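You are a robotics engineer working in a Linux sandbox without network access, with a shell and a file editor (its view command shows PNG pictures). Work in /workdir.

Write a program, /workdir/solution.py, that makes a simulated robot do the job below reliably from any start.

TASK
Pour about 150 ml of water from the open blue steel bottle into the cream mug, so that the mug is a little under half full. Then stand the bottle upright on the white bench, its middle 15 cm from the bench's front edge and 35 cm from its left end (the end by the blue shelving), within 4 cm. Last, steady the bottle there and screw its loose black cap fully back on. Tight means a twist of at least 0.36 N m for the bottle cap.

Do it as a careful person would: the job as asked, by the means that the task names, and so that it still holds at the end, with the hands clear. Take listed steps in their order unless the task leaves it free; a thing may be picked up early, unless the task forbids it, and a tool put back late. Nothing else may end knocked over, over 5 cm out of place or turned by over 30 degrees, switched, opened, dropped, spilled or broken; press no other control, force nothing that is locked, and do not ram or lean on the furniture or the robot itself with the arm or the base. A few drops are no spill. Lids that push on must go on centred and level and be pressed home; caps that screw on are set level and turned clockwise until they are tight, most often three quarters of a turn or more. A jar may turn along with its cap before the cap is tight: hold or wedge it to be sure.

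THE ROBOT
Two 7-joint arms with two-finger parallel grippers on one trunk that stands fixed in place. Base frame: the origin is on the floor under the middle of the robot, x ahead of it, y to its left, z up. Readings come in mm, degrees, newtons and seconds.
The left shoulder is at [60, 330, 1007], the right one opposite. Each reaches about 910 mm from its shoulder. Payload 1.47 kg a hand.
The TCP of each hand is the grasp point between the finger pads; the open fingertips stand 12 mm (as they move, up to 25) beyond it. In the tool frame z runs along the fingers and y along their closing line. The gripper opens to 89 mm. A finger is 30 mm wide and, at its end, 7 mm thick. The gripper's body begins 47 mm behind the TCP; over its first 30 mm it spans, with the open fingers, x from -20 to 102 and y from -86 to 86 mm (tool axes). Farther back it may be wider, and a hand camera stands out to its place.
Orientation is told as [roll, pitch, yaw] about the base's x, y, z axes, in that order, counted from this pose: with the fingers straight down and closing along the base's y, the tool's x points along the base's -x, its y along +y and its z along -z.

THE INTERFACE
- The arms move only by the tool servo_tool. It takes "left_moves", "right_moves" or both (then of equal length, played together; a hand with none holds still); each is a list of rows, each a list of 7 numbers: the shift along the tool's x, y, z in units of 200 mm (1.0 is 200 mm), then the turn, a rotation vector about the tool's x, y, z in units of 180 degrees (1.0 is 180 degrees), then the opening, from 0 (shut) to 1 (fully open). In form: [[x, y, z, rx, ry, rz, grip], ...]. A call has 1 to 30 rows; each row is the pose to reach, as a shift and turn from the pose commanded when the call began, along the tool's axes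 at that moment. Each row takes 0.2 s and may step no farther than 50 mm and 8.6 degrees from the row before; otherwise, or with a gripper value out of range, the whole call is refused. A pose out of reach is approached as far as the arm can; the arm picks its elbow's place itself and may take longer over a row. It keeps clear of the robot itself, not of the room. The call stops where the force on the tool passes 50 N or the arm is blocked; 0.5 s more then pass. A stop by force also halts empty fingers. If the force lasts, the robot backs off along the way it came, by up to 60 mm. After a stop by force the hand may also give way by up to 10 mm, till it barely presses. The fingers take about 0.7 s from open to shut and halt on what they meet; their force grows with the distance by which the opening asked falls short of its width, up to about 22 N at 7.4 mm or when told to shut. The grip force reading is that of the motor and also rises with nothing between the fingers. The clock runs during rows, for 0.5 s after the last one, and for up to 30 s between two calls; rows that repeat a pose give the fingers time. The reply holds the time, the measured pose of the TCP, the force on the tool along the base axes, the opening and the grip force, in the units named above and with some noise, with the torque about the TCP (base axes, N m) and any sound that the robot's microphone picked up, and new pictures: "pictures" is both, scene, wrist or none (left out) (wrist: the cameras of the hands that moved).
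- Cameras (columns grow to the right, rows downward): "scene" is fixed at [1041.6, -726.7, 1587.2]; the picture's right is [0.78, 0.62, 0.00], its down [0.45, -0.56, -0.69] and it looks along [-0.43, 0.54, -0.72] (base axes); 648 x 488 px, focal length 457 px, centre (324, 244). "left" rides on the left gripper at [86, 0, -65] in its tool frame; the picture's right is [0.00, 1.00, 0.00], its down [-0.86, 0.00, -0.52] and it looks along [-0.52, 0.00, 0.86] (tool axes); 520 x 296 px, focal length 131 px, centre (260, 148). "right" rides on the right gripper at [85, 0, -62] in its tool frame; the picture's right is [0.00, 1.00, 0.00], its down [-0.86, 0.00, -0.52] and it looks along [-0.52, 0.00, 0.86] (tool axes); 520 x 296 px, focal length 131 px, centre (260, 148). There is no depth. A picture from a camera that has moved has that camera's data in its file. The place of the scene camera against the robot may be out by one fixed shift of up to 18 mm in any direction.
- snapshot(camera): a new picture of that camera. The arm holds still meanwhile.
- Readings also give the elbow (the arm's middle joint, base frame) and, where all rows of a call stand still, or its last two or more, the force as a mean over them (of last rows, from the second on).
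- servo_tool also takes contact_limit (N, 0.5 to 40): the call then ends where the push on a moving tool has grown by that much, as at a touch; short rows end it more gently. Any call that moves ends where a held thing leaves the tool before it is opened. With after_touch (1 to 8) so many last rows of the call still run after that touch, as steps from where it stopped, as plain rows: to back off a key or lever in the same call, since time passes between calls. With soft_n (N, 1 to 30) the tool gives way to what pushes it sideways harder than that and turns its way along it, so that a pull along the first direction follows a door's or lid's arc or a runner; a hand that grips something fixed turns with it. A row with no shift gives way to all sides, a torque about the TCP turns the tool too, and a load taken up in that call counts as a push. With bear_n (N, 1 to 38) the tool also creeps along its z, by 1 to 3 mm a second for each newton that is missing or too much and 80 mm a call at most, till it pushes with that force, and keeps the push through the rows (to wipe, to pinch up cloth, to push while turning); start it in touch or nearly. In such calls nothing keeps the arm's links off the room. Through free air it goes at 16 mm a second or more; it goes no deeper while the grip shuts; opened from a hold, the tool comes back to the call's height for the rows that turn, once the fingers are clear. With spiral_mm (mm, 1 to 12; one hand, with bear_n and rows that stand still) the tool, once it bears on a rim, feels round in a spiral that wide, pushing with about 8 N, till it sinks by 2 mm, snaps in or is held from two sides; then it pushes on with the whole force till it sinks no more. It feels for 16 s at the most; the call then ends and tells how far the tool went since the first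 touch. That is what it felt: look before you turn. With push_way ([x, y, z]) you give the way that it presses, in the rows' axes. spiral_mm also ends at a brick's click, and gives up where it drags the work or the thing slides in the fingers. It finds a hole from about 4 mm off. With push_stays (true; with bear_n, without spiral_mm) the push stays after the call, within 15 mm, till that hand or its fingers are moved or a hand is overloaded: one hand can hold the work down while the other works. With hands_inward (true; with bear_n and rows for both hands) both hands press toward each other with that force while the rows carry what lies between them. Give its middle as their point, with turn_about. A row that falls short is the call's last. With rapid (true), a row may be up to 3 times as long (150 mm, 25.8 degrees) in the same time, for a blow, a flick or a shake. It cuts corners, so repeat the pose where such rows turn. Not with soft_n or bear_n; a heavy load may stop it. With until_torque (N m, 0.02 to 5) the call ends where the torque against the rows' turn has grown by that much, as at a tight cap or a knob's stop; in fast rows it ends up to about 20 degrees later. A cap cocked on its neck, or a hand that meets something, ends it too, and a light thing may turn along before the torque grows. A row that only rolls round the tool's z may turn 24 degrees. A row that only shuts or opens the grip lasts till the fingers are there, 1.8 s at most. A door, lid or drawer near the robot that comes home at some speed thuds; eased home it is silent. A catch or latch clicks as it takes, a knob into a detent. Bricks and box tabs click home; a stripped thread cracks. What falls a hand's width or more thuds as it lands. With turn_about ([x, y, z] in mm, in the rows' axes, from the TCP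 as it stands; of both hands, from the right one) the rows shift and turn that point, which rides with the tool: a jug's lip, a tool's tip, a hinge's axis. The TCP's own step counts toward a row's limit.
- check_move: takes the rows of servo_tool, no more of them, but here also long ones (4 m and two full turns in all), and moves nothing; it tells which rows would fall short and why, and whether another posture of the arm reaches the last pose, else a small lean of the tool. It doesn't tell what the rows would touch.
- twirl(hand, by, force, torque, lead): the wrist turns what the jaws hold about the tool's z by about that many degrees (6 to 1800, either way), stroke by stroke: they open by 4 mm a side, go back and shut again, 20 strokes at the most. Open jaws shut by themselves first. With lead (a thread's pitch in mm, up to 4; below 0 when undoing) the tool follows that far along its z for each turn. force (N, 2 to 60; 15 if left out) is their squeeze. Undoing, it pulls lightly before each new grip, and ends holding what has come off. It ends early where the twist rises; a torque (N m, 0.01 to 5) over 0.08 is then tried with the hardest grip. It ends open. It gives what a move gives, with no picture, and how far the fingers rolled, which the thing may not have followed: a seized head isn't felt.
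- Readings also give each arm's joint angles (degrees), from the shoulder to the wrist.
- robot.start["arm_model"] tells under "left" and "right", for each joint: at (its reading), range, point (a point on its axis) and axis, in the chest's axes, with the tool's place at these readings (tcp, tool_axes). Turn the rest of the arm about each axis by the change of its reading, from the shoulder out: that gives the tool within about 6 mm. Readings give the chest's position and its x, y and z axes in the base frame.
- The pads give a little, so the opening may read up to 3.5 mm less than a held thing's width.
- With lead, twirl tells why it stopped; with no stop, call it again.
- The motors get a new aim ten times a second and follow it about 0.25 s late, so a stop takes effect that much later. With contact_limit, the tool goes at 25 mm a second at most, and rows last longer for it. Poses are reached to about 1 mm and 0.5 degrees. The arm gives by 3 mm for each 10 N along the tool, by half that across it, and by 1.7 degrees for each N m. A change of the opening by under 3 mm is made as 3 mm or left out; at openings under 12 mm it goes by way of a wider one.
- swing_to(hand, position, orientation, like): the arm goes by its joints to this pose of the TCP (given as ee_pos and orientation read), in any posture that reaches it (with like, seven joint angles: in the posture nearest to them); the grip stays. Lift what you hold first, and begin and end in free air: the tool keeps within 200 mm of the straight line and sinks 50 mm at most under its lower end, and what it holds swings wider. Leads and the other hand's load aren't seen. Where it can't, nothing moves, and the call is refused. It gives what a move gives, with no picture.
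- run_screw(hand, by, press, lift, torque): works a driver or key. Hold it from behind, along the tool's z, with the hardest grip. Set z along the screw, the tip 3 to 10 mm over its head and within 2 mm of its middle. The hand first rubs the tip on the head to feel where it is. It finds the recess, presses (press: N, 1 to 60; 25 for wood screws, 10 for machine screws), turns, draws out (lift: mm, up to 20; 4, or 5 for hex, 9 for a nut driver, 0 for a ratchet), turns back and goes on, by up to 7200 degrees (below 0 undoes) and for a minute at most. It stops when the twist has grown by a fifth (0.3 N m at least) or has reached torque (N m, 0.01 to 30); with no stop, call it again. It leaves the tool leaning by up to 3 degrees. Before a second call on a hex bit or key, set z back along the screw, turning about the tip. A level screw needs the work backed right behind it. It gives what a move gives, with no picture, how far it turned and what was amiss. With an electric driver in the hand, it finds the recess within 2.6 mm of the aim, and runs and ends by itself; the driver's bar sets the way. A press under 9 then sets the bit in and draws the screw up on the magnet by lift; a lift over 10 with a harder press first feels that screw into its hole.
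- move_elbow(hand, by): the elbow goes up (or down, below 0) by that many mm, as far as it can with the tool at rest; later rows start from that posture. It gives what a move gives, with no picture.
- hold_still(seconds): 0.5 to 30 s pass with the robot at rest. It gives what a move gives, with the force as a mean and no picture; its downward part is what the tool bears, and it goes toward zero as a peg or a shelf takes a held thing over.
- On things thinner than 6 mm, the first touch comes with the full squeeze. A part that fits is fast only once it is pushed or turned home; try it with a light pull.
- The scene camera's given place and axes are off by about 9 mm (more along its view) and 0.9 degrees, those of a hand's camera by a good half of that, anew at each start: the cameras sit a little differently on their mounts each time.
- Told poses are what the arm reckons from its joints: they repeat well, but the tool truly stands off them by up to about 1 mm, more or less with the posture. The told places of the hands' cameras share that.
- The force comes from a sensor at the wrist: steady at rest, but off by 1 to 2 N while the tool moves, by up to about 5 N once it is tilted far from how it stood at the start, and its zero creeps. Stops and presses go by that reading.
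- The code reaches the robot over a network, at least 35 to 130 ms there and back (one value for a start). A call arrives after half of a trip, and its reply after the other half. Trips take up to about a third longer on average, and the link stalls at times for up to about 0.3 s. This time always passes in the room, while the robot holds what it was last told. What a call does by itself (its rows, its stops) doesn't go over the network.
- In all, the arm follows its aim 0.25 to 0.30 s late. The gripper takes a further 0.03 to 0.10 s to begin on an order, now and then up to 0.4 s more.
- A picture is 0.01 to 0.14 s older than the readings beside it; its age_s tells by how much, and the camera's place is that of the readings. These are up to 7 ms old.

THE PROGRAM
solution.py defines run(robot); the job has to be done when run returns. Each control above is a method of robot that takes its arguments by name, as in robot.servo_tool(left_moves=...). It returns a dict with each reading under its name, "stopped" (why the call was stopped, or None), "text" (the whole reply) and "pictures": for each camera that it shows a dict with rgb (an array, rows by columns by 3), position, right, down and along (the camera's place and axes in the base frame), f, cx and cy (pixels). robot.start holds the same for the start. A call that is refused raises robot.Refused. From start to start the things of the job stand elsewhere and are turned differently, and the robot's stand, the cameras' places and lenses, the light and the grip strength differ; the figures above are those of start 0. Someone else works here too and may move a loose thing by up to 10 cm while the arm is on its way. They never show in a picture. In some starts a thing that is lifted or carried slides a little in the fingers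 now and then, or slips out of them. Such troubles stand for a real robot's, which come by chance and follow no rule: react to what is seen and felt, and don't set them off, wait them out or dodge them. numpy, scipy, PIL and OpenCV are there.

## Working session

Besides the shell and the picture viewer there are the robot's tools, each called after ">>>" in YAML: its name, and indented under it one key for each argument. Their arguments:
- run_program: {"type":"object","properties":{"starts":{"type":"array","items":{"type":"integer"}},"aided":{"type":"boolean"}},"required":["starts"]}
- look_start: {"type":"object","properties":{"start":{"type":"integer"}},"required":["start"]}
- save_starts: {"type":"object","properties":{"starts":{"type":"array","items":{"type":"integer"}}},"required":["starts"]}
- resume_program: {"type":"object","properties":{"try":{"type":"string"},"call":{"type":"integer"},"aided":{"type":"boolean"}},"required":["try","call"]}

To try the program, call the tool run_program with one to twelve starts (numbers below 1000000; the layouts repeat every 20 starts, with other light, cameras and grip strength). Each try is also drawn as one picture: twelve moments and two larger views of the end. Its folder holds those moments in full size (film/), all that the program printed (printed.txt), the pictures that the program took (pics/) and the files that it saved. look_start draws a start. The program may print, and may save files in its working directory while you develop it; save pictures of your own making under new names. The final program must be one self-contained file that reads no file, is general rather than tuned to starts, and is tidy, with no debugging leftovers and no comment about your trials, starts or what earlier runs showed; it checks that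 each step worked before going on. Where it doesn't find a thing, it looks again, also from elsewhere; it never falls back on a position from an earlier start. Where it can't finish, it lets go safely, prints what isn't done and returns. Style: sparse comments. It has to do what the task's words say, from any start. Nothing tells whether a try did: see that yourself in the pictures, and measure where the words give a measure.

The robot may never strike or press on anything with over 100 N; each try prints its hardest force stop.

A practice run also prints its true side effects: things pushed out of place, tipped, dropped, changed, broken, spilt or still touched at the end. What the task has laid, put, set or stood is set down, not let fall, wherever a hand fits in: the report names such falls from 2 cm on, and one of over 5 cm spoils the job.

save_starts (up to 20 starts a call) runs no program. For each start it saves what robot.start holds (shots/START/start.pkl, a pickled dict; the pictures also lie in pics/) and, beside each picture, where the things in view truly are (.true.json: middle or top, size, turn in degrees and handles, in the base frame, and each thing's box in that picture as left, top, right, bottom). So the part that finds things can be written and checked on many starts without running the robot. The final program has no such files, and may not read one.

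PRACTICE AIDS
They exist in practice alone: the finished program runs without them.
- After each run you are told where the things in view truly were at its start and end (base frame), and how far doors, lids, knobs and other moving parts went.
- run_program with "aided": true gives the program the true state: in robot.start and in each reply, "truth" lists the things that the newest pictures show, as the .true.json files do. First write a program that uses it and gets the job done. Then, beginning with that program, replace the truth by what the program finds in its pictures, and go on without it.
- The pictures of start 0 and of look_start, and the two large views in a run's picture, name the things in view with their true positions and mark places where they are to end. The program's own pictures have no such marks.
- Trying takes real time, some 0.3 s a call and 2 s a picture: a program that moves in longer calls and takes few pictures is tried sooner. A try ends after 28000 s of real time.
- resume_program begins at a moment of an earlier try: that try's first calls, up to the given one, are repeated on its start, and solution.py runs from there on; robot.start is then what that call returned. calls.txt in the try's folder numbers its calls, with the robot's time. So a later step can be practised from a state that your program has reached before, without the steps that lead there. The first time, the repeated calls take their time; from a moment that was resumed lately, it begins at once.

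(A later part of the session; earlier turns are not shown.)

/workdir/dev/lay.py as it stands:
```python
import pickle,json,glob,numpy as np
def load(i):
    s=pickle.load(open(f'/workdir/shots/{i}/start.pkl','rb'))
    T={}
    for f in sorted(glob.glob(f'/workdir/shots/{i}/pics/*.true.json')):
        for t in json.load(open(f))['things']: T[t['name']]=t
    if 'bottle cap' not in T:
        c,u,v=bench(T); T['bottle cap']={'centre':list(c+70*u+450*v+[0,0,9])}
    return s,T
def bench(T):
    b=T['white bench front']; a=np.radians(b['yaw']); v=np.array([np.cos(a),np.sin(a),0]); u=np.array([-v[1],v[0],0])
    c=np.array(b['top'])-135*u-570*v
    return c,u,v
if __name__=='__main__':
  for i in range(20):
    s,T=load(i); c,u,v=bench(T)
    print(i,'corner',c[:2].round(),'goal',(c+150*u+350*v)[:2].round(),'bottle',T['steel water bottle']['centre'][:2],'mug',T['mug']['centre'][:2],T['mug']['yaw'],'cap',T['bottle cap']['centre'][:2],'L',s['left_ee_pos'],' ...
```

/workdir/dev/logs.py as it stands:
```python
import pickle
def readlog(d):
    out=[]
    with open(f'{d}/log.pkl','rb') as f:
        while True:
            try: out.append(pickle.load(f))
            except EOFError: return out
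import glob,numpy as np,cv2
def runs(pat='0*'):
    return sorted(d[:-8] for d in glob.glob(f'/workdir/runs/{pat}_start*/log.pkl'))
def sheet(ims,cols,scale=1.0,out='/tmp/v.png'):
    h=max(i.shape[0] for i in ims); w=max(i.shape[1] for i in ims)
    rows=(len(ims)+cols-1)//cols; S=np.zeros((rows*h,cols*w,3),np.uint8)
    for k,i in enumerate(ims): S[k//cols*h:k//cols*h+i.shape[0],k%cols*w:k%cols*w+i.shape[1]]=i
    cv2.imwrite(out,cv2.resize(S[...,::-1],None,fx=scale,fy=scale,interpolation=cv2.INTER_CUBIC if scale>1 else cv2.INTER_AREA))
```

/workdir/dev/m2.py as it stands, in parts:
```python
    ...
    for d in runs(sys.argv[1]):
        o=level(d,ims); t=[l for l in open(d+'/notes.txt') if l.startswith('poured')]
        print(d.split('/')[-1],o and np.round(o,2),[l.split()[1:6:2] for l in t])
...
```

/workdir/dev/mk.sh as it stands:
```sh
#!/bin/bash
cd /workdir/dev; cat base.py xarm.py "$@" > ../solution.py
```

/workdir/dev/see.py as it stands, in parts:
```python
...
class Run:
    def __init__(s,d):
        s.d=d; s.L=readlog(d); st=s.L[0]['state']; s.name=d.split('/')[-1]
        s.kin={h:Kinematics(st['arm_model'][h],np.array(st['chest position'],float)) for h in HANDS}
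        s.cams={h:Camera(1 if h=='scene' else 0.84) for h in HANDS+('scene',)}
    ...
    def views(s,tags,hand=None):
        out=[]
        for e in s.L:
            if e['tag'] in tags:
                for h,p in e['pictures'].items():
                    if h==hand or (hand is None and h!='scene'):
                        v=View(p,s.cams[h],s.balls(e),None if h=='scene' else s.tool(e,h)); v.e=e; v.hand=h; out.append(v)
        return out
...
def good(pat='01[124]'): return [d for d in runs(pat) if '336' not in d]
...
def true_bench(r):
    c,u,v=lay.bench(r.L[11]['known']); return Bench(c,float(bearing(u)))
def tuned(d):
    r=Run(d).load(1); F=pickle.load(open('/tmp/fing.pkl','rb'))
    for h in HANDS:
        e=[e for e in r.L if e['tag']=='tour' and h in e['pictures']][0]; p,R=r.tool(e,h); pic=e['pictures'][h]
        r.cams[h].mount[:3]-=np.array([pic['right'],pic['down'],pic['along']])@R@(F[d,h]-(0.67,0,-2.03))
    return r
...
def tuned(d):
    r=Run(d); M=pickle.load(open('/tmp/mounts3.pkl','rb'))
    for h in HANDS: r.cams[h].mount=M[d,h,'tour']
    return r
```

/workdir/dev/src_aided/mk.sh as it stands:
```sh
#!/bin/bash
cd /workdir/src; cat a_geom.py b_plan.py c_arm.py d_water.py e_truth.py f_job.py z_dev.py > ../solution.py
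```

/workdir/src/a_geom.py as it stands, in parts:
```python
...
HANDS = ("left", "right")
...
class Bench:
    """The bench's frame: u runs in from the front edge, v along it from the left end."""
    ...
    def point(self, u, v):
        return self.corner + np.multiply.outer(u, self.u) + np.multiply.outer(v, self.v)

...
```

```bash
cd /workdir/dev; cat >> see.py <<'E'
def logged(d):
    """views with the mounts the run had (for tour pictures: the first calibrated ones)"""
    r=Run(d); m=[e['mounts'] for e in r.L if np.any(e['mounts']['left']!=0)]
    if m:
        for h in HANDS: r.cams[h].mount=m[0][h].copy()
    return r
def gray3(x): return np.repeat((np.clip(x,0,1)*255).astype(np.uint8)[...,None],3,2)
E
cat > q3.py <<'E'
from see import *
ims=[]
r=logged('/workdir/runs/019_start1001'); V=r.views(('grip_bottle',)); v=V[4]; ims+=[v.raw,gray3(v.likeness['bottle'])]
V=r.views(('check_hold',)); v=V[1]; ims+=[v.raw]
r=logged('/workdir/runs/019_start1004'); V=r.views(('survey',))
for v in (V[2],V[8]): ims+=[v.raw,gray3(v.likeness['bench']),gray3(v.likeness['mug'])]
r=logged('/workdir/runs/019_start1008'); V=r.views(('take_cap',)); v=V[2]; ims+=[v.raw,gray3(v.likeness['cap']),gray3(v.likeness['bench'])]
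sheet(ims,3)
E
python3 q3.py
```

```text
(no output)
```

View /tmp/v.png

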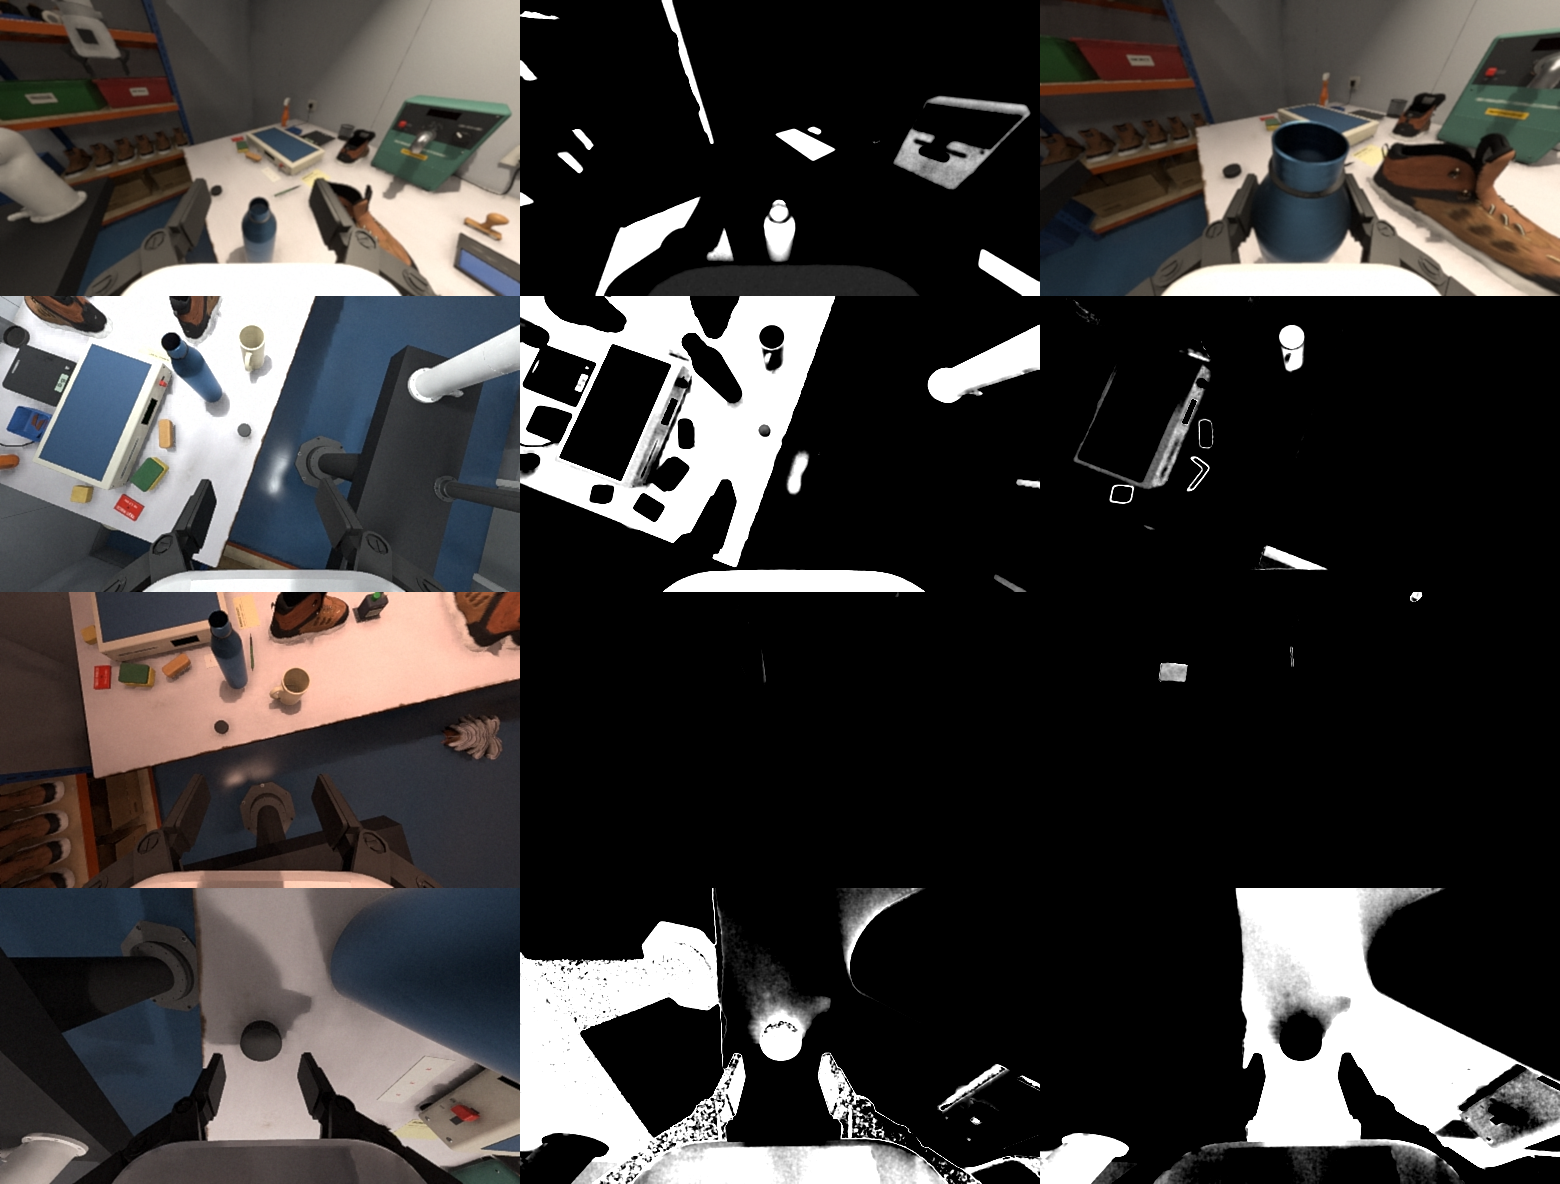

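>>> save_starts:
  starts: [2000,2001,2002,2003,2004,2005,2006,2007,2008,2009,2010,2011,2012,2013,2014,2015,2016,2017,2018,2019]

```text
shots/2000: start.pkl, pics/000_scene.true.json, pics/000_right.true.json, pics/000_left.true.json
shots/2001: start.pkl, pics/000_scene.true.json, pics/000_right.true.json, pics/000_left.true.json
shots/2002: start.pkl, pics/000_scene.true.json, pics/000_right.true.json, pics/000_left.true.json
shots/2003: start.pkl, pics/000_scene.true.json, pics/000_right.true.json, pics/000_left.true.json
shots/2004: start.pkl, pics/000_scene.true.json, pics/000_right.true.json, pics/000_left.true.json
shots/2005: start.pkl, pics/000_scene.true.json, pics/000_right.true.json, pics/000_left.true.json
shots/2006: start.pkl, pics/000_scene.true.json, pics/000_right.true.json, pics/000_left.true.json
shots/2007: start.pkl, pics/000_scene.true.json, pics/000_right.true.json, pics/000_left.true.json
shots/2008: start.pkl, pics/000_scene.true.json, pics/000_right.true.json, pics/000_left.true.json
shots/2009: start.pkl, pics/000_scene.true.json, pics/000_right.true.json, pics/000_left.true.json
shots/2010: start.pkl, pics/000_scene.true.json, pics/000_right.true.json, pics/000_left.true.json
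shots/2011: start.pkl, pics/000_scene.true.json, pics/000_right.true.json, pics/000_left.true.json
shots/2012: start.pkl, pics/000_scene.true.json, pics/000_right.true.json, pics/000_left.true.json
shots/2013: start.pkl, pics/000_scene.true.json, pics/000_right.true.json, pics/000_left.true.json
shots/2014: start.pkl, pics/000_scene.true.json, pics/000_right.true.json, pics/000_left.true.json
shots/2015: start.pkl, pics/000_scene.true.json, pics/000_right.true.json, pics/000_left.true.json
shots/2016: start.pkl, pics/000_scene.true.json, pics/000_right.true.json, pics/000_left.true.json
shots/2017: start.pkl, pics/000_scene.true.json, pics/000_right.true.json, pics/000_left.true.json
shots/2018: start.pkl, pics/000_scene.true.json, pics/000_right.true.json, pics/000_left.true.json
shots/2019: start.pkl, pics/000_scene.true.json, pics/000_right.true.json, pics/000_left.true.json
```

```bash
cd /workdir/dev; cat > q4.py <<'E'
from see import *
for d in runs('019')+good()[:6]:
    r=logged(d) if '019' in d else tuned(d)
    if '019' in d:
        l=[x for x in open(d+'/notes.txt') if x.startswith('bench')][0].replace('[',' ').replace(']',' ').split(); b=Bench(np.array(l[1:4],float),float(l[4]))
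    else: b=true_bench(r)
    P=b.point(*np.meshgrid(np.arange(20,250,10.),np.arange(20,1100,10.))).reshape(-1,3)
    for h in HANDS:
        out=[]
        for e in r.L:
            if h in e['pictures']:
                pic=e['pictures'][h]; A=np.column_stack([pic['right'],pic['down'],pic['along']]); q=(P-pic['position'])@A; px=q[:,:2]/np.maximum(q[:,2:],1)*pic['f']+(260,148)
                ok=(q[:,2]>20)&(px[:,0]>2)&(px[:,0]<517)&(px[:,1]>2)&(px[:,1]<200)
                if ok.sum()<150: continue
                c=pic['rgb'][px[ok,1].astype(int),px[ok,0].astype(int)].astype(float); c=c[c.sum(1)>np.percentile(c.sum(1),50)]; c=np.median(c,0)
                out.append([c[1],100*np.log(c[0]/c[1]),100*np.log(c[2]/c[1])])
        out=np.array(out); print(r.name,h[0],len(out),np.percentile(out[:,0],(0,50,100)).round(),np.percentile(out[:,1],(0,50,100)).round(),np.percentile(out[:,2],(0,50,100)).round())
E
python3 q4.py
```

```text
019_start1001 l 30 [188. 228. 241.] [5. 6. 8.] [-7. -6. -5.]
019_start1001 r 42 [155. 210. 248.] [3. 8. 9.] [-9. -8. -7.]
019_start1002 l 23 [146. 200. 247.] [-2. -0.  0.] [2. 4. 5.]
019_start1002 r 12 [190. 217. 247.] [0. 1. 2.] [3. 3. 3.]
019_start1003 l 17 [157. 207. 241.] [0. 1. 2.] [1. 3. 4.]
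019_start1003 r 11 [176. 206. 220.] [4. 5. 6.] [-3. -3. -2.]
019_start1004 l 72 [192. 240. 255.] [-0.  0.  0.] [0. 1. 2.]
019_start1004 r 72 [166. 200. 239.] [ 6. 24. 28.] [-13. -12. -11.]
019_start1005 l 18 [166. 198. 240.] [1. 1. 2.] [3. 4. 5.]
019_start1005 r 11 [144. 195. 253.] [0. 0. 1.] [0. 3. 4.]
019_start1006 l 20 [132. 176. 226.] [-1. -1.  0.] [1. 2. 4.]
019_start1006 r 12 [176. 216. 246.] [-1. -0.  0.] [0. 1. 1.]
019_start1007 l 22 [ 66. 198. 240.] [-46.   1.   2.] [ 1.  2. 30.]
019_start1007 r 10 [139. 196. 247.] [-0.  1.  2.] [2. 2. 3.]
019_start1008 l 31 [129. 161. 191.] [ 8.  9. 10.] [-3. -3. -2.]
019_start1008 r 18 [190. 211. 243.] [ 5.  9. 10.] [-3. -3. -2.]
019_start1009 l 11 [176. 210. 235.] [-2. -2. -2.] [3. 3. 4.]
019_start1009 r 19 [ 47. 201. 224.] [-38.   8.   9.] [-7. -7. 21.]
019_start1010 l 20 [152. 188. 230.] [3. 4. 5.] [4. 5. 5.]
019_start1010 r 11 [136. 188. 233.] [1. 3. 3.] [4. 5. 6.]
019_start1011 l 21 [143. 176. 224.] [2. 2. 3.] [0. 1. 2.]
019_start1011 r 10 [161. 198. 223.] [-2. -2. -2.] [3. 3. 4.]
019_start1016 l 10 [209. 233. 249.] [1. 3. 4.] [-1. -0.  0.]
019_start1016 r 24 [ 42. 185. 224.] [-38.   8.   9.] [-6. -5. 23.]
011_start0 l 28 [152. 198. 255.] [0. 5. 6.] [-1. -0.  0.]
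011_start0 r 15 [127. 162. 182.] [3. 3. 4.] [0. 1. 1.]
011_start1 l 15 [193. 216. 228.] [5. 7. 7.] [-1. -1. -0.]
011_start1 r 29 [ 48.  87. 234.] [-38. -15.   8.] [-2. 24. 28.]
012_start10 l 21 [164. 191. 225.] [5. 6. 8.] [-5.  1.  2.]
012_start10 r 15 [  5. 165. 232.] [-85.   2.   4.] [ 2.  2. 59.]
012_start11 l 25 [ 62. 201. 254.] [-44.   1.   2.] [ 0.  6. 35.]
012_start11 r 15 [174. 185. 225.] [-2. -1. -1.] [5. 7. 7.]
012_start12 l 25 [157. 228. 252.] [-2. -2. -1.] [1. 4. 5.]
012_start12 r 6 [169. 196. 208.] [1. 1. 2.] [1. 1. 2.]
012_start13 l 26 [ 38. 196. 238.] [-55.  -3.  -2.] [ 1.  9. 44.]
012_start13 r 15 [179. 198. 238.] [5. 6. 7.] [2. 3. 3.]
```

```bash
cd /workdir; ls; ls src dev runs; wc -l src/*.py; cat src/mk.sh
```

```text
dev
pics
runs
shots
solution.py
src
start0
dev:
base.py
c1.py
c2.py
c3.py
dbg.py
e1.py
e2.py
e3.py
e4.py
e5.py
e6.py
e7.py
e8.py
ed.py
f1.py
f2.py
fake.py
fk.sh
lay.py
logs.py
m1.py
m2.py
mk.sh
p1.py
p10.py
p11.py
p12.py
p13.py
p2.py
p3.py
p4.py
p5.py
p6.py
p7.py
p8.py
p9.py
pl1.py
pl2.py
q1.py
q2.py
q3.py
q4.py
see.py
src_aided
t1.py
t2.py
t3.py
t4.py
t5.py
v1.py
v2.py
v3.py
v4.py
v5.py
v6.py
x1.py
x2.py
x3.py
x4.py
xarm.py

runs:
002_start16
003_start0
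004_start0
005_start0
006_start0
007_start0
008_start0
009_start0
010_start0
011_start0
011_start1
012_start10
012_start11
012_start12
012_start13
012_start2
012_start3
012_start4
012_start5
012_start6
012_start7
012_start8
012_start9
013_start3
014_start112
014_start14
014_start15
014_start16
014_start17
014_start18
014_start19
014_start23
014_start230
014_start336
014_start45
014_start67
015_start0
015_start10
016_start0
017_start0
018_start0
019_start1001
019_start1002
019_start1003
019_start1004
019_start1005
019_start1006
019_start1007
019_start1008
019_start1009
019_start1010
019_start1011
019_start1016

src:
a_geom.py
b_plan.py
c_arm.py
d_water.py
e_see.py
f_job.py
mk.sh
mkx.sh
z_dev.py
  213 src/a_geom.py
  144 src/b_plan.py
  111 src/c_arm.py
   74 src/d_water.py
  459 src/e_see.py
  610 src/f_job.py
   57 src/z_dev.py
 1668 total
#!/bin/bash
# mk.sh dev | final
cd /workdir/src
if [ "$1" = final ]; then cat a_geom.py b_plan.py c_arm.py d_water.py e_see.py f_job.py | grep -v '^\s*note(' > ../solution.py
else cat a_geom.py b_plan.py c_arm.py d_water.py e_see.py f_job.py z_dev.py > ../solution.py; fi
```

```bash
cd /workdir; cat src/e_see.py
```

```text
# ---------------------------------------------------------------- pictures

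def ramp(x, zero, one):
    return np.clip((x - zero) / (one - zero), 0, 1)


def white_of(rgb):
    """The bench's colour in a picture: its bright, nearly grey part."""
    pixels = rgb[::3, ::3].reshape(-1, 3)
    low, high = pixels.min(axis=1), pixels.max(axis=1)
    level = np.median(pixels[low >= np.percentile(low, 85)])
    pale = pixels[(low > 0.6 * level) & (high < 250) & (low > 0.8 * high)]
    return level * (np.median(pale / pale.mean(axis=1, keepdims=True), axis=0) if len(pale) > 50 else np.ones(3))


class Camera:
    """How a camera truly sits against its told place: a shift and a turn in its own axes."""
    DOUBT = np.array([4.0, 4.0, 9.0, 0.5, 0.5, 0.5])

    def __init__(self, free_rows):
        self.mount, self.free_rows, self.calibrated = np.zeros(6), free_rows, False

    def calibrate(self, views):
        """From pictures of an open hand's camera, taken at several places."""
        self.calibrated = self.match_features(views) > 80
        for view in views:
            view.aim()
        self.match_fingers([view.uncovered() for view in views])
        for view in views:
            view.aim()

    def match_features(self, views):
        """Find the mount at which the rays to the same feature meet; returns for how many they do."""
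        pairs = []
        for (a, rays_a, keys_a), (b, rays_b, keys_b) in itertools.combinations([(v, *v.features()) for v in views], 2):
            if min(len(keys_a), len(keys_b)) < 10 or np.linalg.norm(a.eye - b.eye) < 30:
                continue
            cost = 1 - keys_a @ keys_b.T
            best, two = cost.argmin(axis=1), np.partition(cost, 1, axis=1)
            good = (cost.argmin(axis=0)[best] == np.arange(len(best))) & (two[:, 0] < 0.7 * two[:, 1])
            pairs.append((a, rays_a[good], b, rays_b[best[good]]))

        def misses(mount):
            out = [np.zeros(0)]
            for a, rays_a, b, rays_b in pairs:
                (eye_a, A), (eye_b, B) = a.pose(mount), b.pose(mount)
                base = unit(eye_b - eye_a)
                line_a, line_b = np.cross(base, rays_b @ B.T) @ A, np.cross(rays_a @ A.T, base) @ B
                size = np.sqrt(np.sum(line_a[:, :2] ** 2 + line_b[:, :2] ** 2, axis=1))
                out.append(np.sum(rays_a * line_a, axis=1) / size * a.f)
            return np.concatenate(out)

        near = np.abs(misses(self.mount)) < 8
        for scale in (5, 1.2):
            self.mount = least_squares(lambda m: np.r_[misses(m)[near] / 0.35, m / self.DOUBT], self.mount,
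                                       loss="cauchy", f_scale=scale).x
        return int(np.sum(np.abs(misses(self.mount)) < 1))

    def match_fingers(self, views):
        """Shift the mount so that the open fingers' edges show where they are."""
        x, y, z = 15.7, FULL_GAP / 2 - 0.1, 10.0
        lines = np.array([((1.4 - x, y, -27), (1.4 - x, y, z - 5), -Y), ((-10, y, z), (12, y, z), -Y),
                          ((x, y + 2.5, z), (x, y + 5.5, z), UP), ((x, y + 7, z - 3), (x, y + 7, -5), Y)])
        starts, ends, outward = np.concatenate([lines, lines * (1, -1, 1)]).repeat(10, axis=0).swapaxes(0, 1)
        points = starts + (ends - starts) * np.tile(np.linspace(0, 1, 10), 8)[:, None]
        p, R = views[0].tool
        normals = unit(np.cross(ends - starts, points - (views[0].eye - p) @ R))
        normals *= np.sign(np.sum(normals * outward, axis=1))[:, None]

        def model(shift, view):
            place, axes = view.tool
            return (points + shift) @ axes.T + place, normals @ axes.T, np.linalg.norm(ends - starts, axis=1) / 5, normals

        fit = Fit("finger", views, model, (3, 3, 3), (6, 3, 2))
        note("fingers", fit.x, round(100 * fit.support), self.mount)
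        if fit.support > 0.25:
            self.mount[:3] -= R @ fit.x @ views[0].told[1]


class View:
    """One picture: its geometry, how much each pixel looks like each thing, and where the room is hidden."""

    def __init__(self, picture, camera, robot_balls, tool=None):
        self.camera, self.robot_balls, self.tool, self.f = camera, robot_balls, tool, picture["f"]
        self.centre = np.array([picture["cx"], picture["cy"]]) - 0.5
        self.told = (np.array(picture["position"], float),
                     np.column_stack([picture["right"], picture["down"], picture["along"]]))
        self.raw = np.asarray(picture["rgb"], np.uint8)
        smooth = cv2.GaussianBlur(self.raw.astype(np.float32), (0, 0), 0.7)
        self.rgb = (smooth / white_of(smooth)).astype(np.float32)
        red, green, blue = np.moveaxis(np.log(self.rgb + 0.04), 2, 0)
        light, self.warm, fresh = (red + green + blue) / 3, red - blue, green - (red + blue) / 2
        warm, grey = self.warm, ramp(np.abs(self.warm), 0.16, 0.08)
        self.likeness = {
            "bench": grey * ramp(light, -0.85, -0.55),
            "cap": grey * ramp(light, -0.55, -0.85),
            "finger": ramp(light, -0.7, -1.1),
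            "bottle": np.maximum(ramp(warm, -0.12, -0.3), ramp(light, -2.2, -2.6) * ramp(warm, 0.0, -0.15)),
            "mug": ramp(warm, 0.05, 0.14) * ramp(warm, 0.5, 0.38) * ramp(light, -1.5, -1.1) * ramp(fresh, 0.0, 0.03),
        }
        self.contrast = {"bench": light, "cap": -light, "finger": -light, "bottle": -0.6 * red - warm, "mug": 3 * warm}
        self.aim()

    def shade(self, name):
        """A linear mix of the colours that drops at the thing's edge."""
        mixes = {"bench": (1, 1, 1), "bottle": (-1, 0, 0.3), "mug": (0.5, 0.5, -1)}
        return self.rgb @ np.float32(mixes.get(name, (-1, -1, -1)))

    def pose(self, mount):
        eye, axes = self.told
        return eye + axes @ mount[:3], axes @ rotvec(np.radians(mount[3:]))

    def aim(self):
        """Take over the camera's mount, and work out the depth at which each pixel meets the robot."""
        self.eye, self.axes = self.pose(self.camera.mount)
        self.cover = self.uncovered().behind(self.robot_balls).cover
        self.cover[int(self.camera.free_rows * len(self.cover)):] = 0

    def uncovered(self):
        view = copy.copy(self)
        view.cover = np.full(self.raw.shape[:2], 1e4, np.float32)
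        return view

    def behind(self, balls):
        """This view without what the balls hide."""
        view = copy.copy(self)
        rays = self.rays(np.mgrid[:self.raw.shape[1], :self.raw.shape[0]].T).astype(np.float32)
        lengths = np.linalg.norm(rays, axis=2)
        view.cover = self.cover.copy()
        for centre, radius in zip((balls[:, :3] - self.eye) @ self.axes, balls[:, 3]):
            if centre[2] > -radius and centre @ centre > (radius + 8) ** 2:
                along = rays @ centre.astype(np.float32) / lengths
                hit = along > math.sqrt(centre @ centre - radius ** 2)
                view.cover[hit] = np.minimum(view.cover[hit], (along[hit] - radius) / lengths[hit])
        return view

    def rays(self, pixels):
        flat = (pixels - self.centre) / self.f
        return np.concatenate([flat, np.ones_like(flat[..., :1])], axis=-1)

    def project(self, points):
        local = (points - self.eye) @ self.axes
        return local[..., :2] / np.maximum(local[..., 2:], 1.0) * self.f + self.centre, local[..., 2]

    @staticmethod
    def sample(layer, pixels):
        flat = np.clip(pixels, -9, 9999).astype(np.float32).reshape(-1, pixels.shape[-2], 2)
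        parts = [cv2.remap(layer, flat[i:i + 30000], None, cv2.INTER_LINEAR) for i in range(0, len(flat), 30000)]
        return np.concatenate(parts).reshape(pixels.shape[:-1])

    def shows(self, pixels, depth):
        inside = np.all((pixels > 1) & (pixels < np.array(self.raw.shape[1::-1]) - 2), axis=-1)
        return inside & (depth > 10) & (self.sample(self.cover, pixels) > depth)

    def features(self):
        """Rays and descriptors of features, found in the picture as it would look from straight above."""
        size, mm = 640, 1.8
        ahead = self.eye + self.axes[:, 2] * (self.eye[2] - BENCH_Z) / max(-self.axes[2, 2], 0.7)
        corner = at_height(ahead, BENCH_Z) - (size * mm / 2, size * mm / 2, 0)

        def on_bench(at):
            return corner + mm * (at[..., :1] * Y + at[..., 1:] * X)

        pixels, depth = self.project(on_bench(np.mgrid[:size, :size].T))
        grey = cv2.remap(cv2.cvtColor(self.raw, cv2.COLOR_RGB2GRAY), pixels.astype(np.float32), None, cv2.INTER_CUBIC)
        mask = cv2.erode(self.shows(pixels, depth).astype(np.uint8), np.ones((13, 13)))
        sift = cv2.SIFT_create(1500, contrastThreshold=0.02, enable_precise_upscale=True)
        points, keys = sift.detectAndCompute(grey, mask)
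        if keys is None:
            return np.zeros((0, 3)), np.zeros((0, 128))
        rays = self.rays(self.project(on_bench(np.array([point.pt for point in points])))[0])
        return rays, np.sqrt(keys / keys.sum(axis=1, keepdims=True))


# ---------------------------------------------------------------- finding things

class Shape:
    """A round thing, by the heights and radii of its profile."""

    def __init__(self, name, profile, least_score, least_support):
        self.name, self.least_score, self.least_support = name, least_score, least_support
        self.z, self.r = np.array(profile, float).T
        self.slope = np.diff(self.r) / np.diff(self.z)
        self.convex = np.r_[True, np.diff(self.slope) < 0, True]

    def balls(self, foot, frame=np.eye(3)):
        z = np.arange(min(self.r[0] / 2, self.z[-1] / 2), self.z[-1], 22.0)
        return np.c_[foot + z[:, None] * frame[:, 2], np.interp(z, self.z, self.r) + 3]

    def outline(self, eye, count):
        """Points of the outline seen from eye, in the thing's frame; their outward normals; the mm each stands for."""
        away, height = np.hypot(eye[..., :1], eye[..., 1:2]) + 1e-6, eye[..., 2:]
        seen = np.arccos(np.clip((self.r[:-1] + self.slope * (height - self.z[:-1])) / away, -1, 1))
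        seen = np.concatenate([np.pi * (height < 0), seen, np.pi * (height > self.z[-1])], axis=-1)
        angle, z, r = np.repeat(seen, 2, axis=-1)[..., 1:-1], np.repeat(self.z, 2), np.repeat(self.r, 2)
        length = np.hypot(np.diff(z), np.diff(r)) + np.abs(np.diff(angle)) * r[1:]
        length[..., ::2] *= self.convex
        length[..., 1::2] *= np.sin(seen[..., 1:-1]) > 1e-3
        shares = (np.arange(count) + 0.5) / count

        def spread(corners):
            values = corners[..., :-1, None] + np.diff(corners)[..., None] * shares
            return np.tile(values.reshape(values.shape[:-2] + (-1,)), 2)

        angle, z, r = spread(angle), spread(z), spread(r)
        around = np.arctan2(eye[..., 1:2], eye[..., :1]) + angle * np.repeat((1, -1), len(z) // 2)
        radial = np.stack([np.cos(around), np.sin(around), np.zeros_like(around)], axis=-1)
        rise = -(away * np.cos(angle) - r) * np.where(height > z, 1, -1)
        normals = unit(np.abs(height - z)[..., None] * radial + (rise[..., None] + 1e-9) * UP)
        return r[:, None] * radial + z[:, None] * UP, normals, np.tile(np.repeat(length, count, axis=-1), 2) / count

    def match(self, views, feet, frame=np.eye(3), margin=7.0):
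        """For each place, how well the pictures show the thing's colour just inside its outline and not outside."""
        total, weight = np.zeros((2, len(feet)))
        for view in views:
            points, normals, length = self.outline((view.eye - feet) @ frame, 3)
            points, normals = points @ frame.T + feet[:, None], normals @ frame.T
            (inner, depth), (outer, _) = view.project(points - margin * normals), view.project(points + margin * normals)
            share = length / (length.sum(axis=1, keepdims=True) + 1) * view.shows(inner, depth) * view.shows(outer, depth)
            share *= ramp(np.linalg.norm(outer - inner, axis=-1), 0.5, 3.0)
            layer = view.likeness[self.name]
            total += np.sum(share * (view.sample(layer, inner) - view.sample(layer, outer)), axis=1)
            weight += share.sum(axis=1)
        return total / (weight + 0.25)


def edges(view, name, points, normals, reach):
    """Search the picture along each normal for the thing's edge: its offset in mm, its clarity and the mm per pixel."""
    pixels, depth = view.project(points)
    step = view.project(points + normals)[0] - pixels
    mm = 1 / (np.linalg.norm(step, axis=1) + 1e-6)
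    span = float(np.clip(np.median(reach / mm), 2.5, 25))
    offsets = np.arange(-math.ceil(span) - 2.5, math.ceil(span) + 2.6, 0.5)
    line = pixels[:, None] + offsets[:, None] * (step * mm[:, None])[:, None]
    shade, like = view.sample(view.shade(name), line), view.sample(view.likeness[name], line)
    drop = (shade[:, :-2] - shade[:, 2:])[:, 4:-4].clip(0)
    contrast = view.sample(view.contrast[name], line)
    score = (contrast[:, 3:-7] - contrast[:, 7:-3]).clip(0) * like[:, :-10] * (1 - 0.6 * like[:, 10:])
    offsets = offsets[5:-5]
    best = np.argmax(score * np.exp(-0.5 * (offsets / span) ** 2), axis=1)
    found = offsets[best]
    for _ in range(3):
        window = np.exp(-0.5 * (offsets - found[:, None]) ** 2) * (drop ** 2 + 1e-9)
        found = window @ offsets / window.sum(axis=1)
    visible = view.shows(line[:, 3], depth) & view.shows(line[:, -4], depth) & view.shows(pixels[:, None], depth[:, None])[:, 0]
    clarity = ramp(score[np.arange(len(best)), best], 0.08, 0.3)
    return found * mm, clarity, mm, visible


class Fit:
    """Moves a model till its edges lie on those in the pictures.

    model(x, view) gives points, normals, lengths and each point's motion along its normal with x.
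    """

    def __init__(self, name, views, model, doubt, reaches):
        self.x, doubt = np.zeros(len(doubt)), np.array(doubt, float)
        for reach in reaches:
            rows = []
            for view in views:
                points, normals, length, slopes = model(self.x, view)
                offset, clarity, mm, visible = edges(view, name, points, normals, reach)
                rows.append(np.c_[offset, clarity, mm, length, slopes][visible])
                whole = length.sum()
            rows = np.vstack(rows)
            (offset, clarity, mm, length), slopes = rows[:, :4].T, rows[:, 4:]
            step = np.zeros_like(self.x)
            for blur in np.linspace(reach / 2, 0, 6):
                miss = (offset - slopes @ step) / (0.6 * mm + 0.3 + blur)
                weight = clarity * np.minimum(length / mm / 6, 1) / (1 + miss ** 2) ** 2 / (0.5 * mm + 0.3) ** 2
                information = slopes.T * weight @ slopes + np.diag(doubt ** -2)
                step = np.linalg.solve(information, slopes.T * weight @ offset - self.x / doubt ** 2)
            self.x = self.x + step
        self.doubt = np.sqrt(np.diag(np.linalg.inv(information)))
        self.seen = length.sum() / whole
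        self.support = float(length @ (clarity * (np.abs(miss) < 2)) / (length.sum() + 1e-6))


def fit_thing(shape, views, foot, frame, doubt, reaches, pivot=0.0):
    """The thing's foot and frame; doubt holds how far it may be shifted along, and turned about, the frame's axes."""
    def pose(x):
        axes = frame @ rotvec(np.radians([*x[3:], 0]))
        return foot + frame @ x[:3] + pivot * (frame - axes)[:, 2], axes

    def model(x, view):
        origin, axes = pose(x)
        points, normals, length = shape.outline((view.eye - origin) @ axes, 14)
        slopes = np.c_[normals, np.radians(np.cross(points - pivot * UP, normals)[:, :2])]
        keep = length > 0.02
        return points[keep] @ axes.T + origin, normals[keep] @ axes.T, length[keep], slopes[keep]

    fit = Fit(shape.name, views, model, doubt, reaches)
    fit.foot, fit.frame = pose(fit.x)
    return fit


SHAPES = {shape.name: shape for shape in (
    Shape("bottle", ((0, 36.5), (155, 37.5), (190.5, 19.6), (BOTTLE_H, 19.6)), 0.3, 0.4),
    Shape("mug", ((0, MUG_R), (MUG_H, MUG_R)), 0.3, 0.1),
    Shape("cap", ((0, 22.2), (CAP_H, 22.2)), 0.42, 0.75))}


def find_bench(views):
    """The bench's front left corner and heading, from where its white top ends."""
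    cell, cells = 10.0, 300
    plane = at_height(np.insert((np.mgrid[:cells, :cells].T - cells / 2) * cell, 2, 0, axis=2), BENCH_Z)
    total, weight = np.zeros((2, cells, cells), np.float32)
    for view in views:
        pixels, depth = view.project(plane)
        share = view.shows(pixels, depth) * (400 / np.linalg.norm(plane - view.eye, axis=2)) ** 3
        total += share * (view.sample(view.likeness["bench"], pixels) - 0.5)
        weight += share
    white = total / (weight + 0.05)

    def whiteness(bench, u, v):
        return View.sample(white, bench.point(u[:, None], v[None])[..., :2] / cell + cells / 2)

    def rise(profile):
        steps = np.convolve(profile, np.repeat((1.0, -1.0), 6), "valid")
        return steps.max(), steps.argmax() + 5.5

    out, along = np.arange(100.0, 1000.0, cell), np.arange(-1200.0, 1200.0, cell)
    fronts = [(*rise(whiteness(Bench(np.zeros(3), yaw), out, along).sum(axis=1)), yaw) for yaw in range(-90, 91)]
    _, front, yaw = max(fronts)
    front, square = out[0] + cell * front, Bench(np.zeros(3), float(yaw))
    _, end = rise(whiteness(square, front + np.arange(20.0, 300.0, cell), along).sum(axis=0))
    corner = square.point(front, along[0] + cell * end)

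    def placed(x):
        return Bench(corner + x[0] * square.u + x[1] * square.v, yaw + x[2])

    def model(x, view):
        bench = placed(x)
        u, v = np.r_[np.zeros(90), np.arange(20.0, 470.0, 10.0)], np.r_[np.arange(20.0, 920.0, 10.0), np.zeros(45)]
        normals = -np.where((u == 0)[:, None], bench.u, bench.v)
        turned = np.radians(np.cross(bench.point(u, v) - bench.corner, normals)[:, 2])
        return bench.point(u, v), normals, np.full(len(u), 10.0), np.c_[normals @ square.u, normals @ square.v, turned]

    fit = Fit("bench", views, model, (30, 30, 3), (25, 12, 8))
    return placed(fit.x), fit


def find_thing(shape, views, bench, near=None):
    """The best place for a thing that stands on the bench's front strip, or near a known place."""
    if near is None:
        feet = bench.point(*np.meshgrid(np.arange(10.0, 390.0, 10.0), np.arange(10.0, 1250.0, 10.0))).reshape(-1, 3)
    else:
        feet = near + np.insert(np.mgrid[-140:141:7, -140:141:7].T.reshape(-1, 2), 2, 0, axis=1)
        feet = feet[np.min(bench.coords(feet), axis=0) > 0]
    scores = shape.match(views, feet)
    fit = fit_thing(shape, views, feet[scores.argmax()], np.eye(3), (15, 15, 0.5, 0.05, 0.05), (12, 6, 4))
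    fit.score = float(shape.match(views, fit.foot[None], margin=5.0)[0])
    fit.found = fit.score > shape.least_score and fit.support > shape.least_support
    return fit


def held_bottle(view):
    """The bottle's foot in the tool frame and its lean in degrees, from the dark ring on its neck and its outline."""
    p, R = view.tool
    frame, heights = R @ Hold.FRAME, np.arange(70.0, 200.0, 0.5)

    def warmth(radius, z):
        points = radius * heading(np.linspace(-45, 45, 9)) + (z - heights)[:, None, None] * UP
        return view.sample(view.warm, view.project(points @ frame.T + p)[0]).mean(axis=1)

    scores = warmth(23, 194) - np.maximum(warmth(19.6, 200.5), warmth(23.5, 185.5))
    height = heights[scores.argmax()]
    fit = fit_thing(SHAPES["bottle"], [view], p - height * frame[:, 2], frame, (3, 0.7, 2, 0.7, 1.5), (4, 3, 2, 1.5), height)
    grip = (fit.foot + height * fit.frame[:, 2] - p) @ R
    fit.found = scores.max() > 0.3 and fit.support > 0.3
    fit.score, fit.grip_foot, fit.lean = scores.max(), grip * (1, 0, 1) - height * X, np.hypot(*fit.x[3:])
    return fit


def held_cap(view, foot, doubt):
    """The cap's lower middle in the tool frame, near where it was thought to be."""
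    p, R = view.tool
    fit = fit_thing(SHAPES["cap"], [view], p + R @ foot, R @ np.diag([1, -1, -1]), (*doubt, 0.3, 1), (6, 3, 2))
    note("   held cap", (fit.foot - p) @ R, round(100 * fit.support))
    return (fit.foot - p) @ R if fit.support > 0.5 else foot


def find_neck(view, foot):
    """The middle of the bottle's mouth, in a picture from close above."""
    fit = fit_thing(SHAPES["bottle"], [view], foot, np.eye(3), (5, 5, 0.3, 0.4, 0.4), (6, 4, 3, 2, 1.5), 92)
    note("   neck", fit.x, round(100 * fit.support), round(100 * fit.seen))
    if fit.support < 0.3:
        raise Setback("the bottle's neck is not in sight")
    return fit.foot + BOTTLE_H * fit.frame[:, 2]


class Sight:
    """Where the bench is and where the things stand on it, kept up from the cameras."""

    def __init__(self, link, arms):
        self.link, self.arms = link, dict(zip(HANDS, arms))
        self.cameras = {"left": Camera(0.84), "right": Camera(0.84), "scene": Camera(1.0)}
        self.bench, self.places = None, {}

    def look(self, camera):
        picture = self.link.call("snapshot", camera=camera)["pictures"][camera]
        balls, arm = np.vstack([arm.balls() for arm in self.arms.values()]), self.arms.get(camera)
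        return View(picture, self.cameras[camera], balls, arm and (arm.p, arm.R))

    def find(self, name, views, near=None):
        for other, place in self.places.items():
            if other != name:
                views = [view.behind(SHAPES[other].balls(place)) for view in views]
        fit = find_thing(SHAPES[name], views, self.bench, near)
        note("   find", name, len(views), fit.foot, round(100 * fit.score), round(100 * fit.support), round(100 * fit.seen), fit.found)
        return fit

    def take_in(self, views, names):
        """Find the bench and the things afresh; returns the names of what is missing."""
        for hand in HANDS:
            camera = self.cameras[hand]
            own = [view for view in views if view.camera is camera]
            if not camera.calibrated and len(own) > 2:
                camera.calibrate(own)
        if not all(self.cameras[hand].calibrated for hand in HANDS):
            return ["bench"]
        bench, fit = find_bench(views)
        note("bench", bench.corner, bench.yaw, round(100 * fit.support), fit.doubt)
        if fit.support < 0.6 or fit.doubt[:2].max() > 4:
            return ["bench"]
        self.bench, self.places = bench, {}
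        for name in names:
            fit = self.find(name, views)
            if fit.found:
                self.places[name] = at_height(fit.foot, BENCH_Z)
        return [name for name in names if name not in self.places]

    def follow(self, name, view, within):
        """Bring a thing's place up to date; it must be in sight and not have moved far."""
        fit = self.find(name, [view], self.places[name])
        if not fit.found:
            raise Setback(f"the {name} is not in sight")
        shift, self.places[name] = apart(fit.foot, self.places[name]), at_height(fit.foot, BENCH_Z)
        if shift > within:
            self.cameras["scene"].calibrated = False
            raise Moved(f"the {name} has moved")

    def watch(self):
        """Check on the mug and the cap with the fixed camera, whose first sight of them calibrates it."""
        view = self.look("scene")
        fits = {name: self.find(name, [view], self.places[name]) for name in ("mug", "cap") if name in self.places}
        shifts = {name: at_height(fit.foot - self.places[name], 0) for name, fit in fits.items()
                  if fit.found and fit.score > 0.5 and fit.seen > 0.6}
        if not view.camera.calibrated:
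            if shifts and np.ptp(list(shifts.values()), axis=0).max() < 25:
                view.camera.mount[:3] -= np.mean(list(shifts.values()), axis=0) @ view.axes
                view.camera.calibrated = True
            return
        for name, shift in shifts.items():
            if np.linalg.norm(shift) > 20:
                self.places[name] = self.places[name] + shift
                raise Moved(f"the {name} has moved")
```

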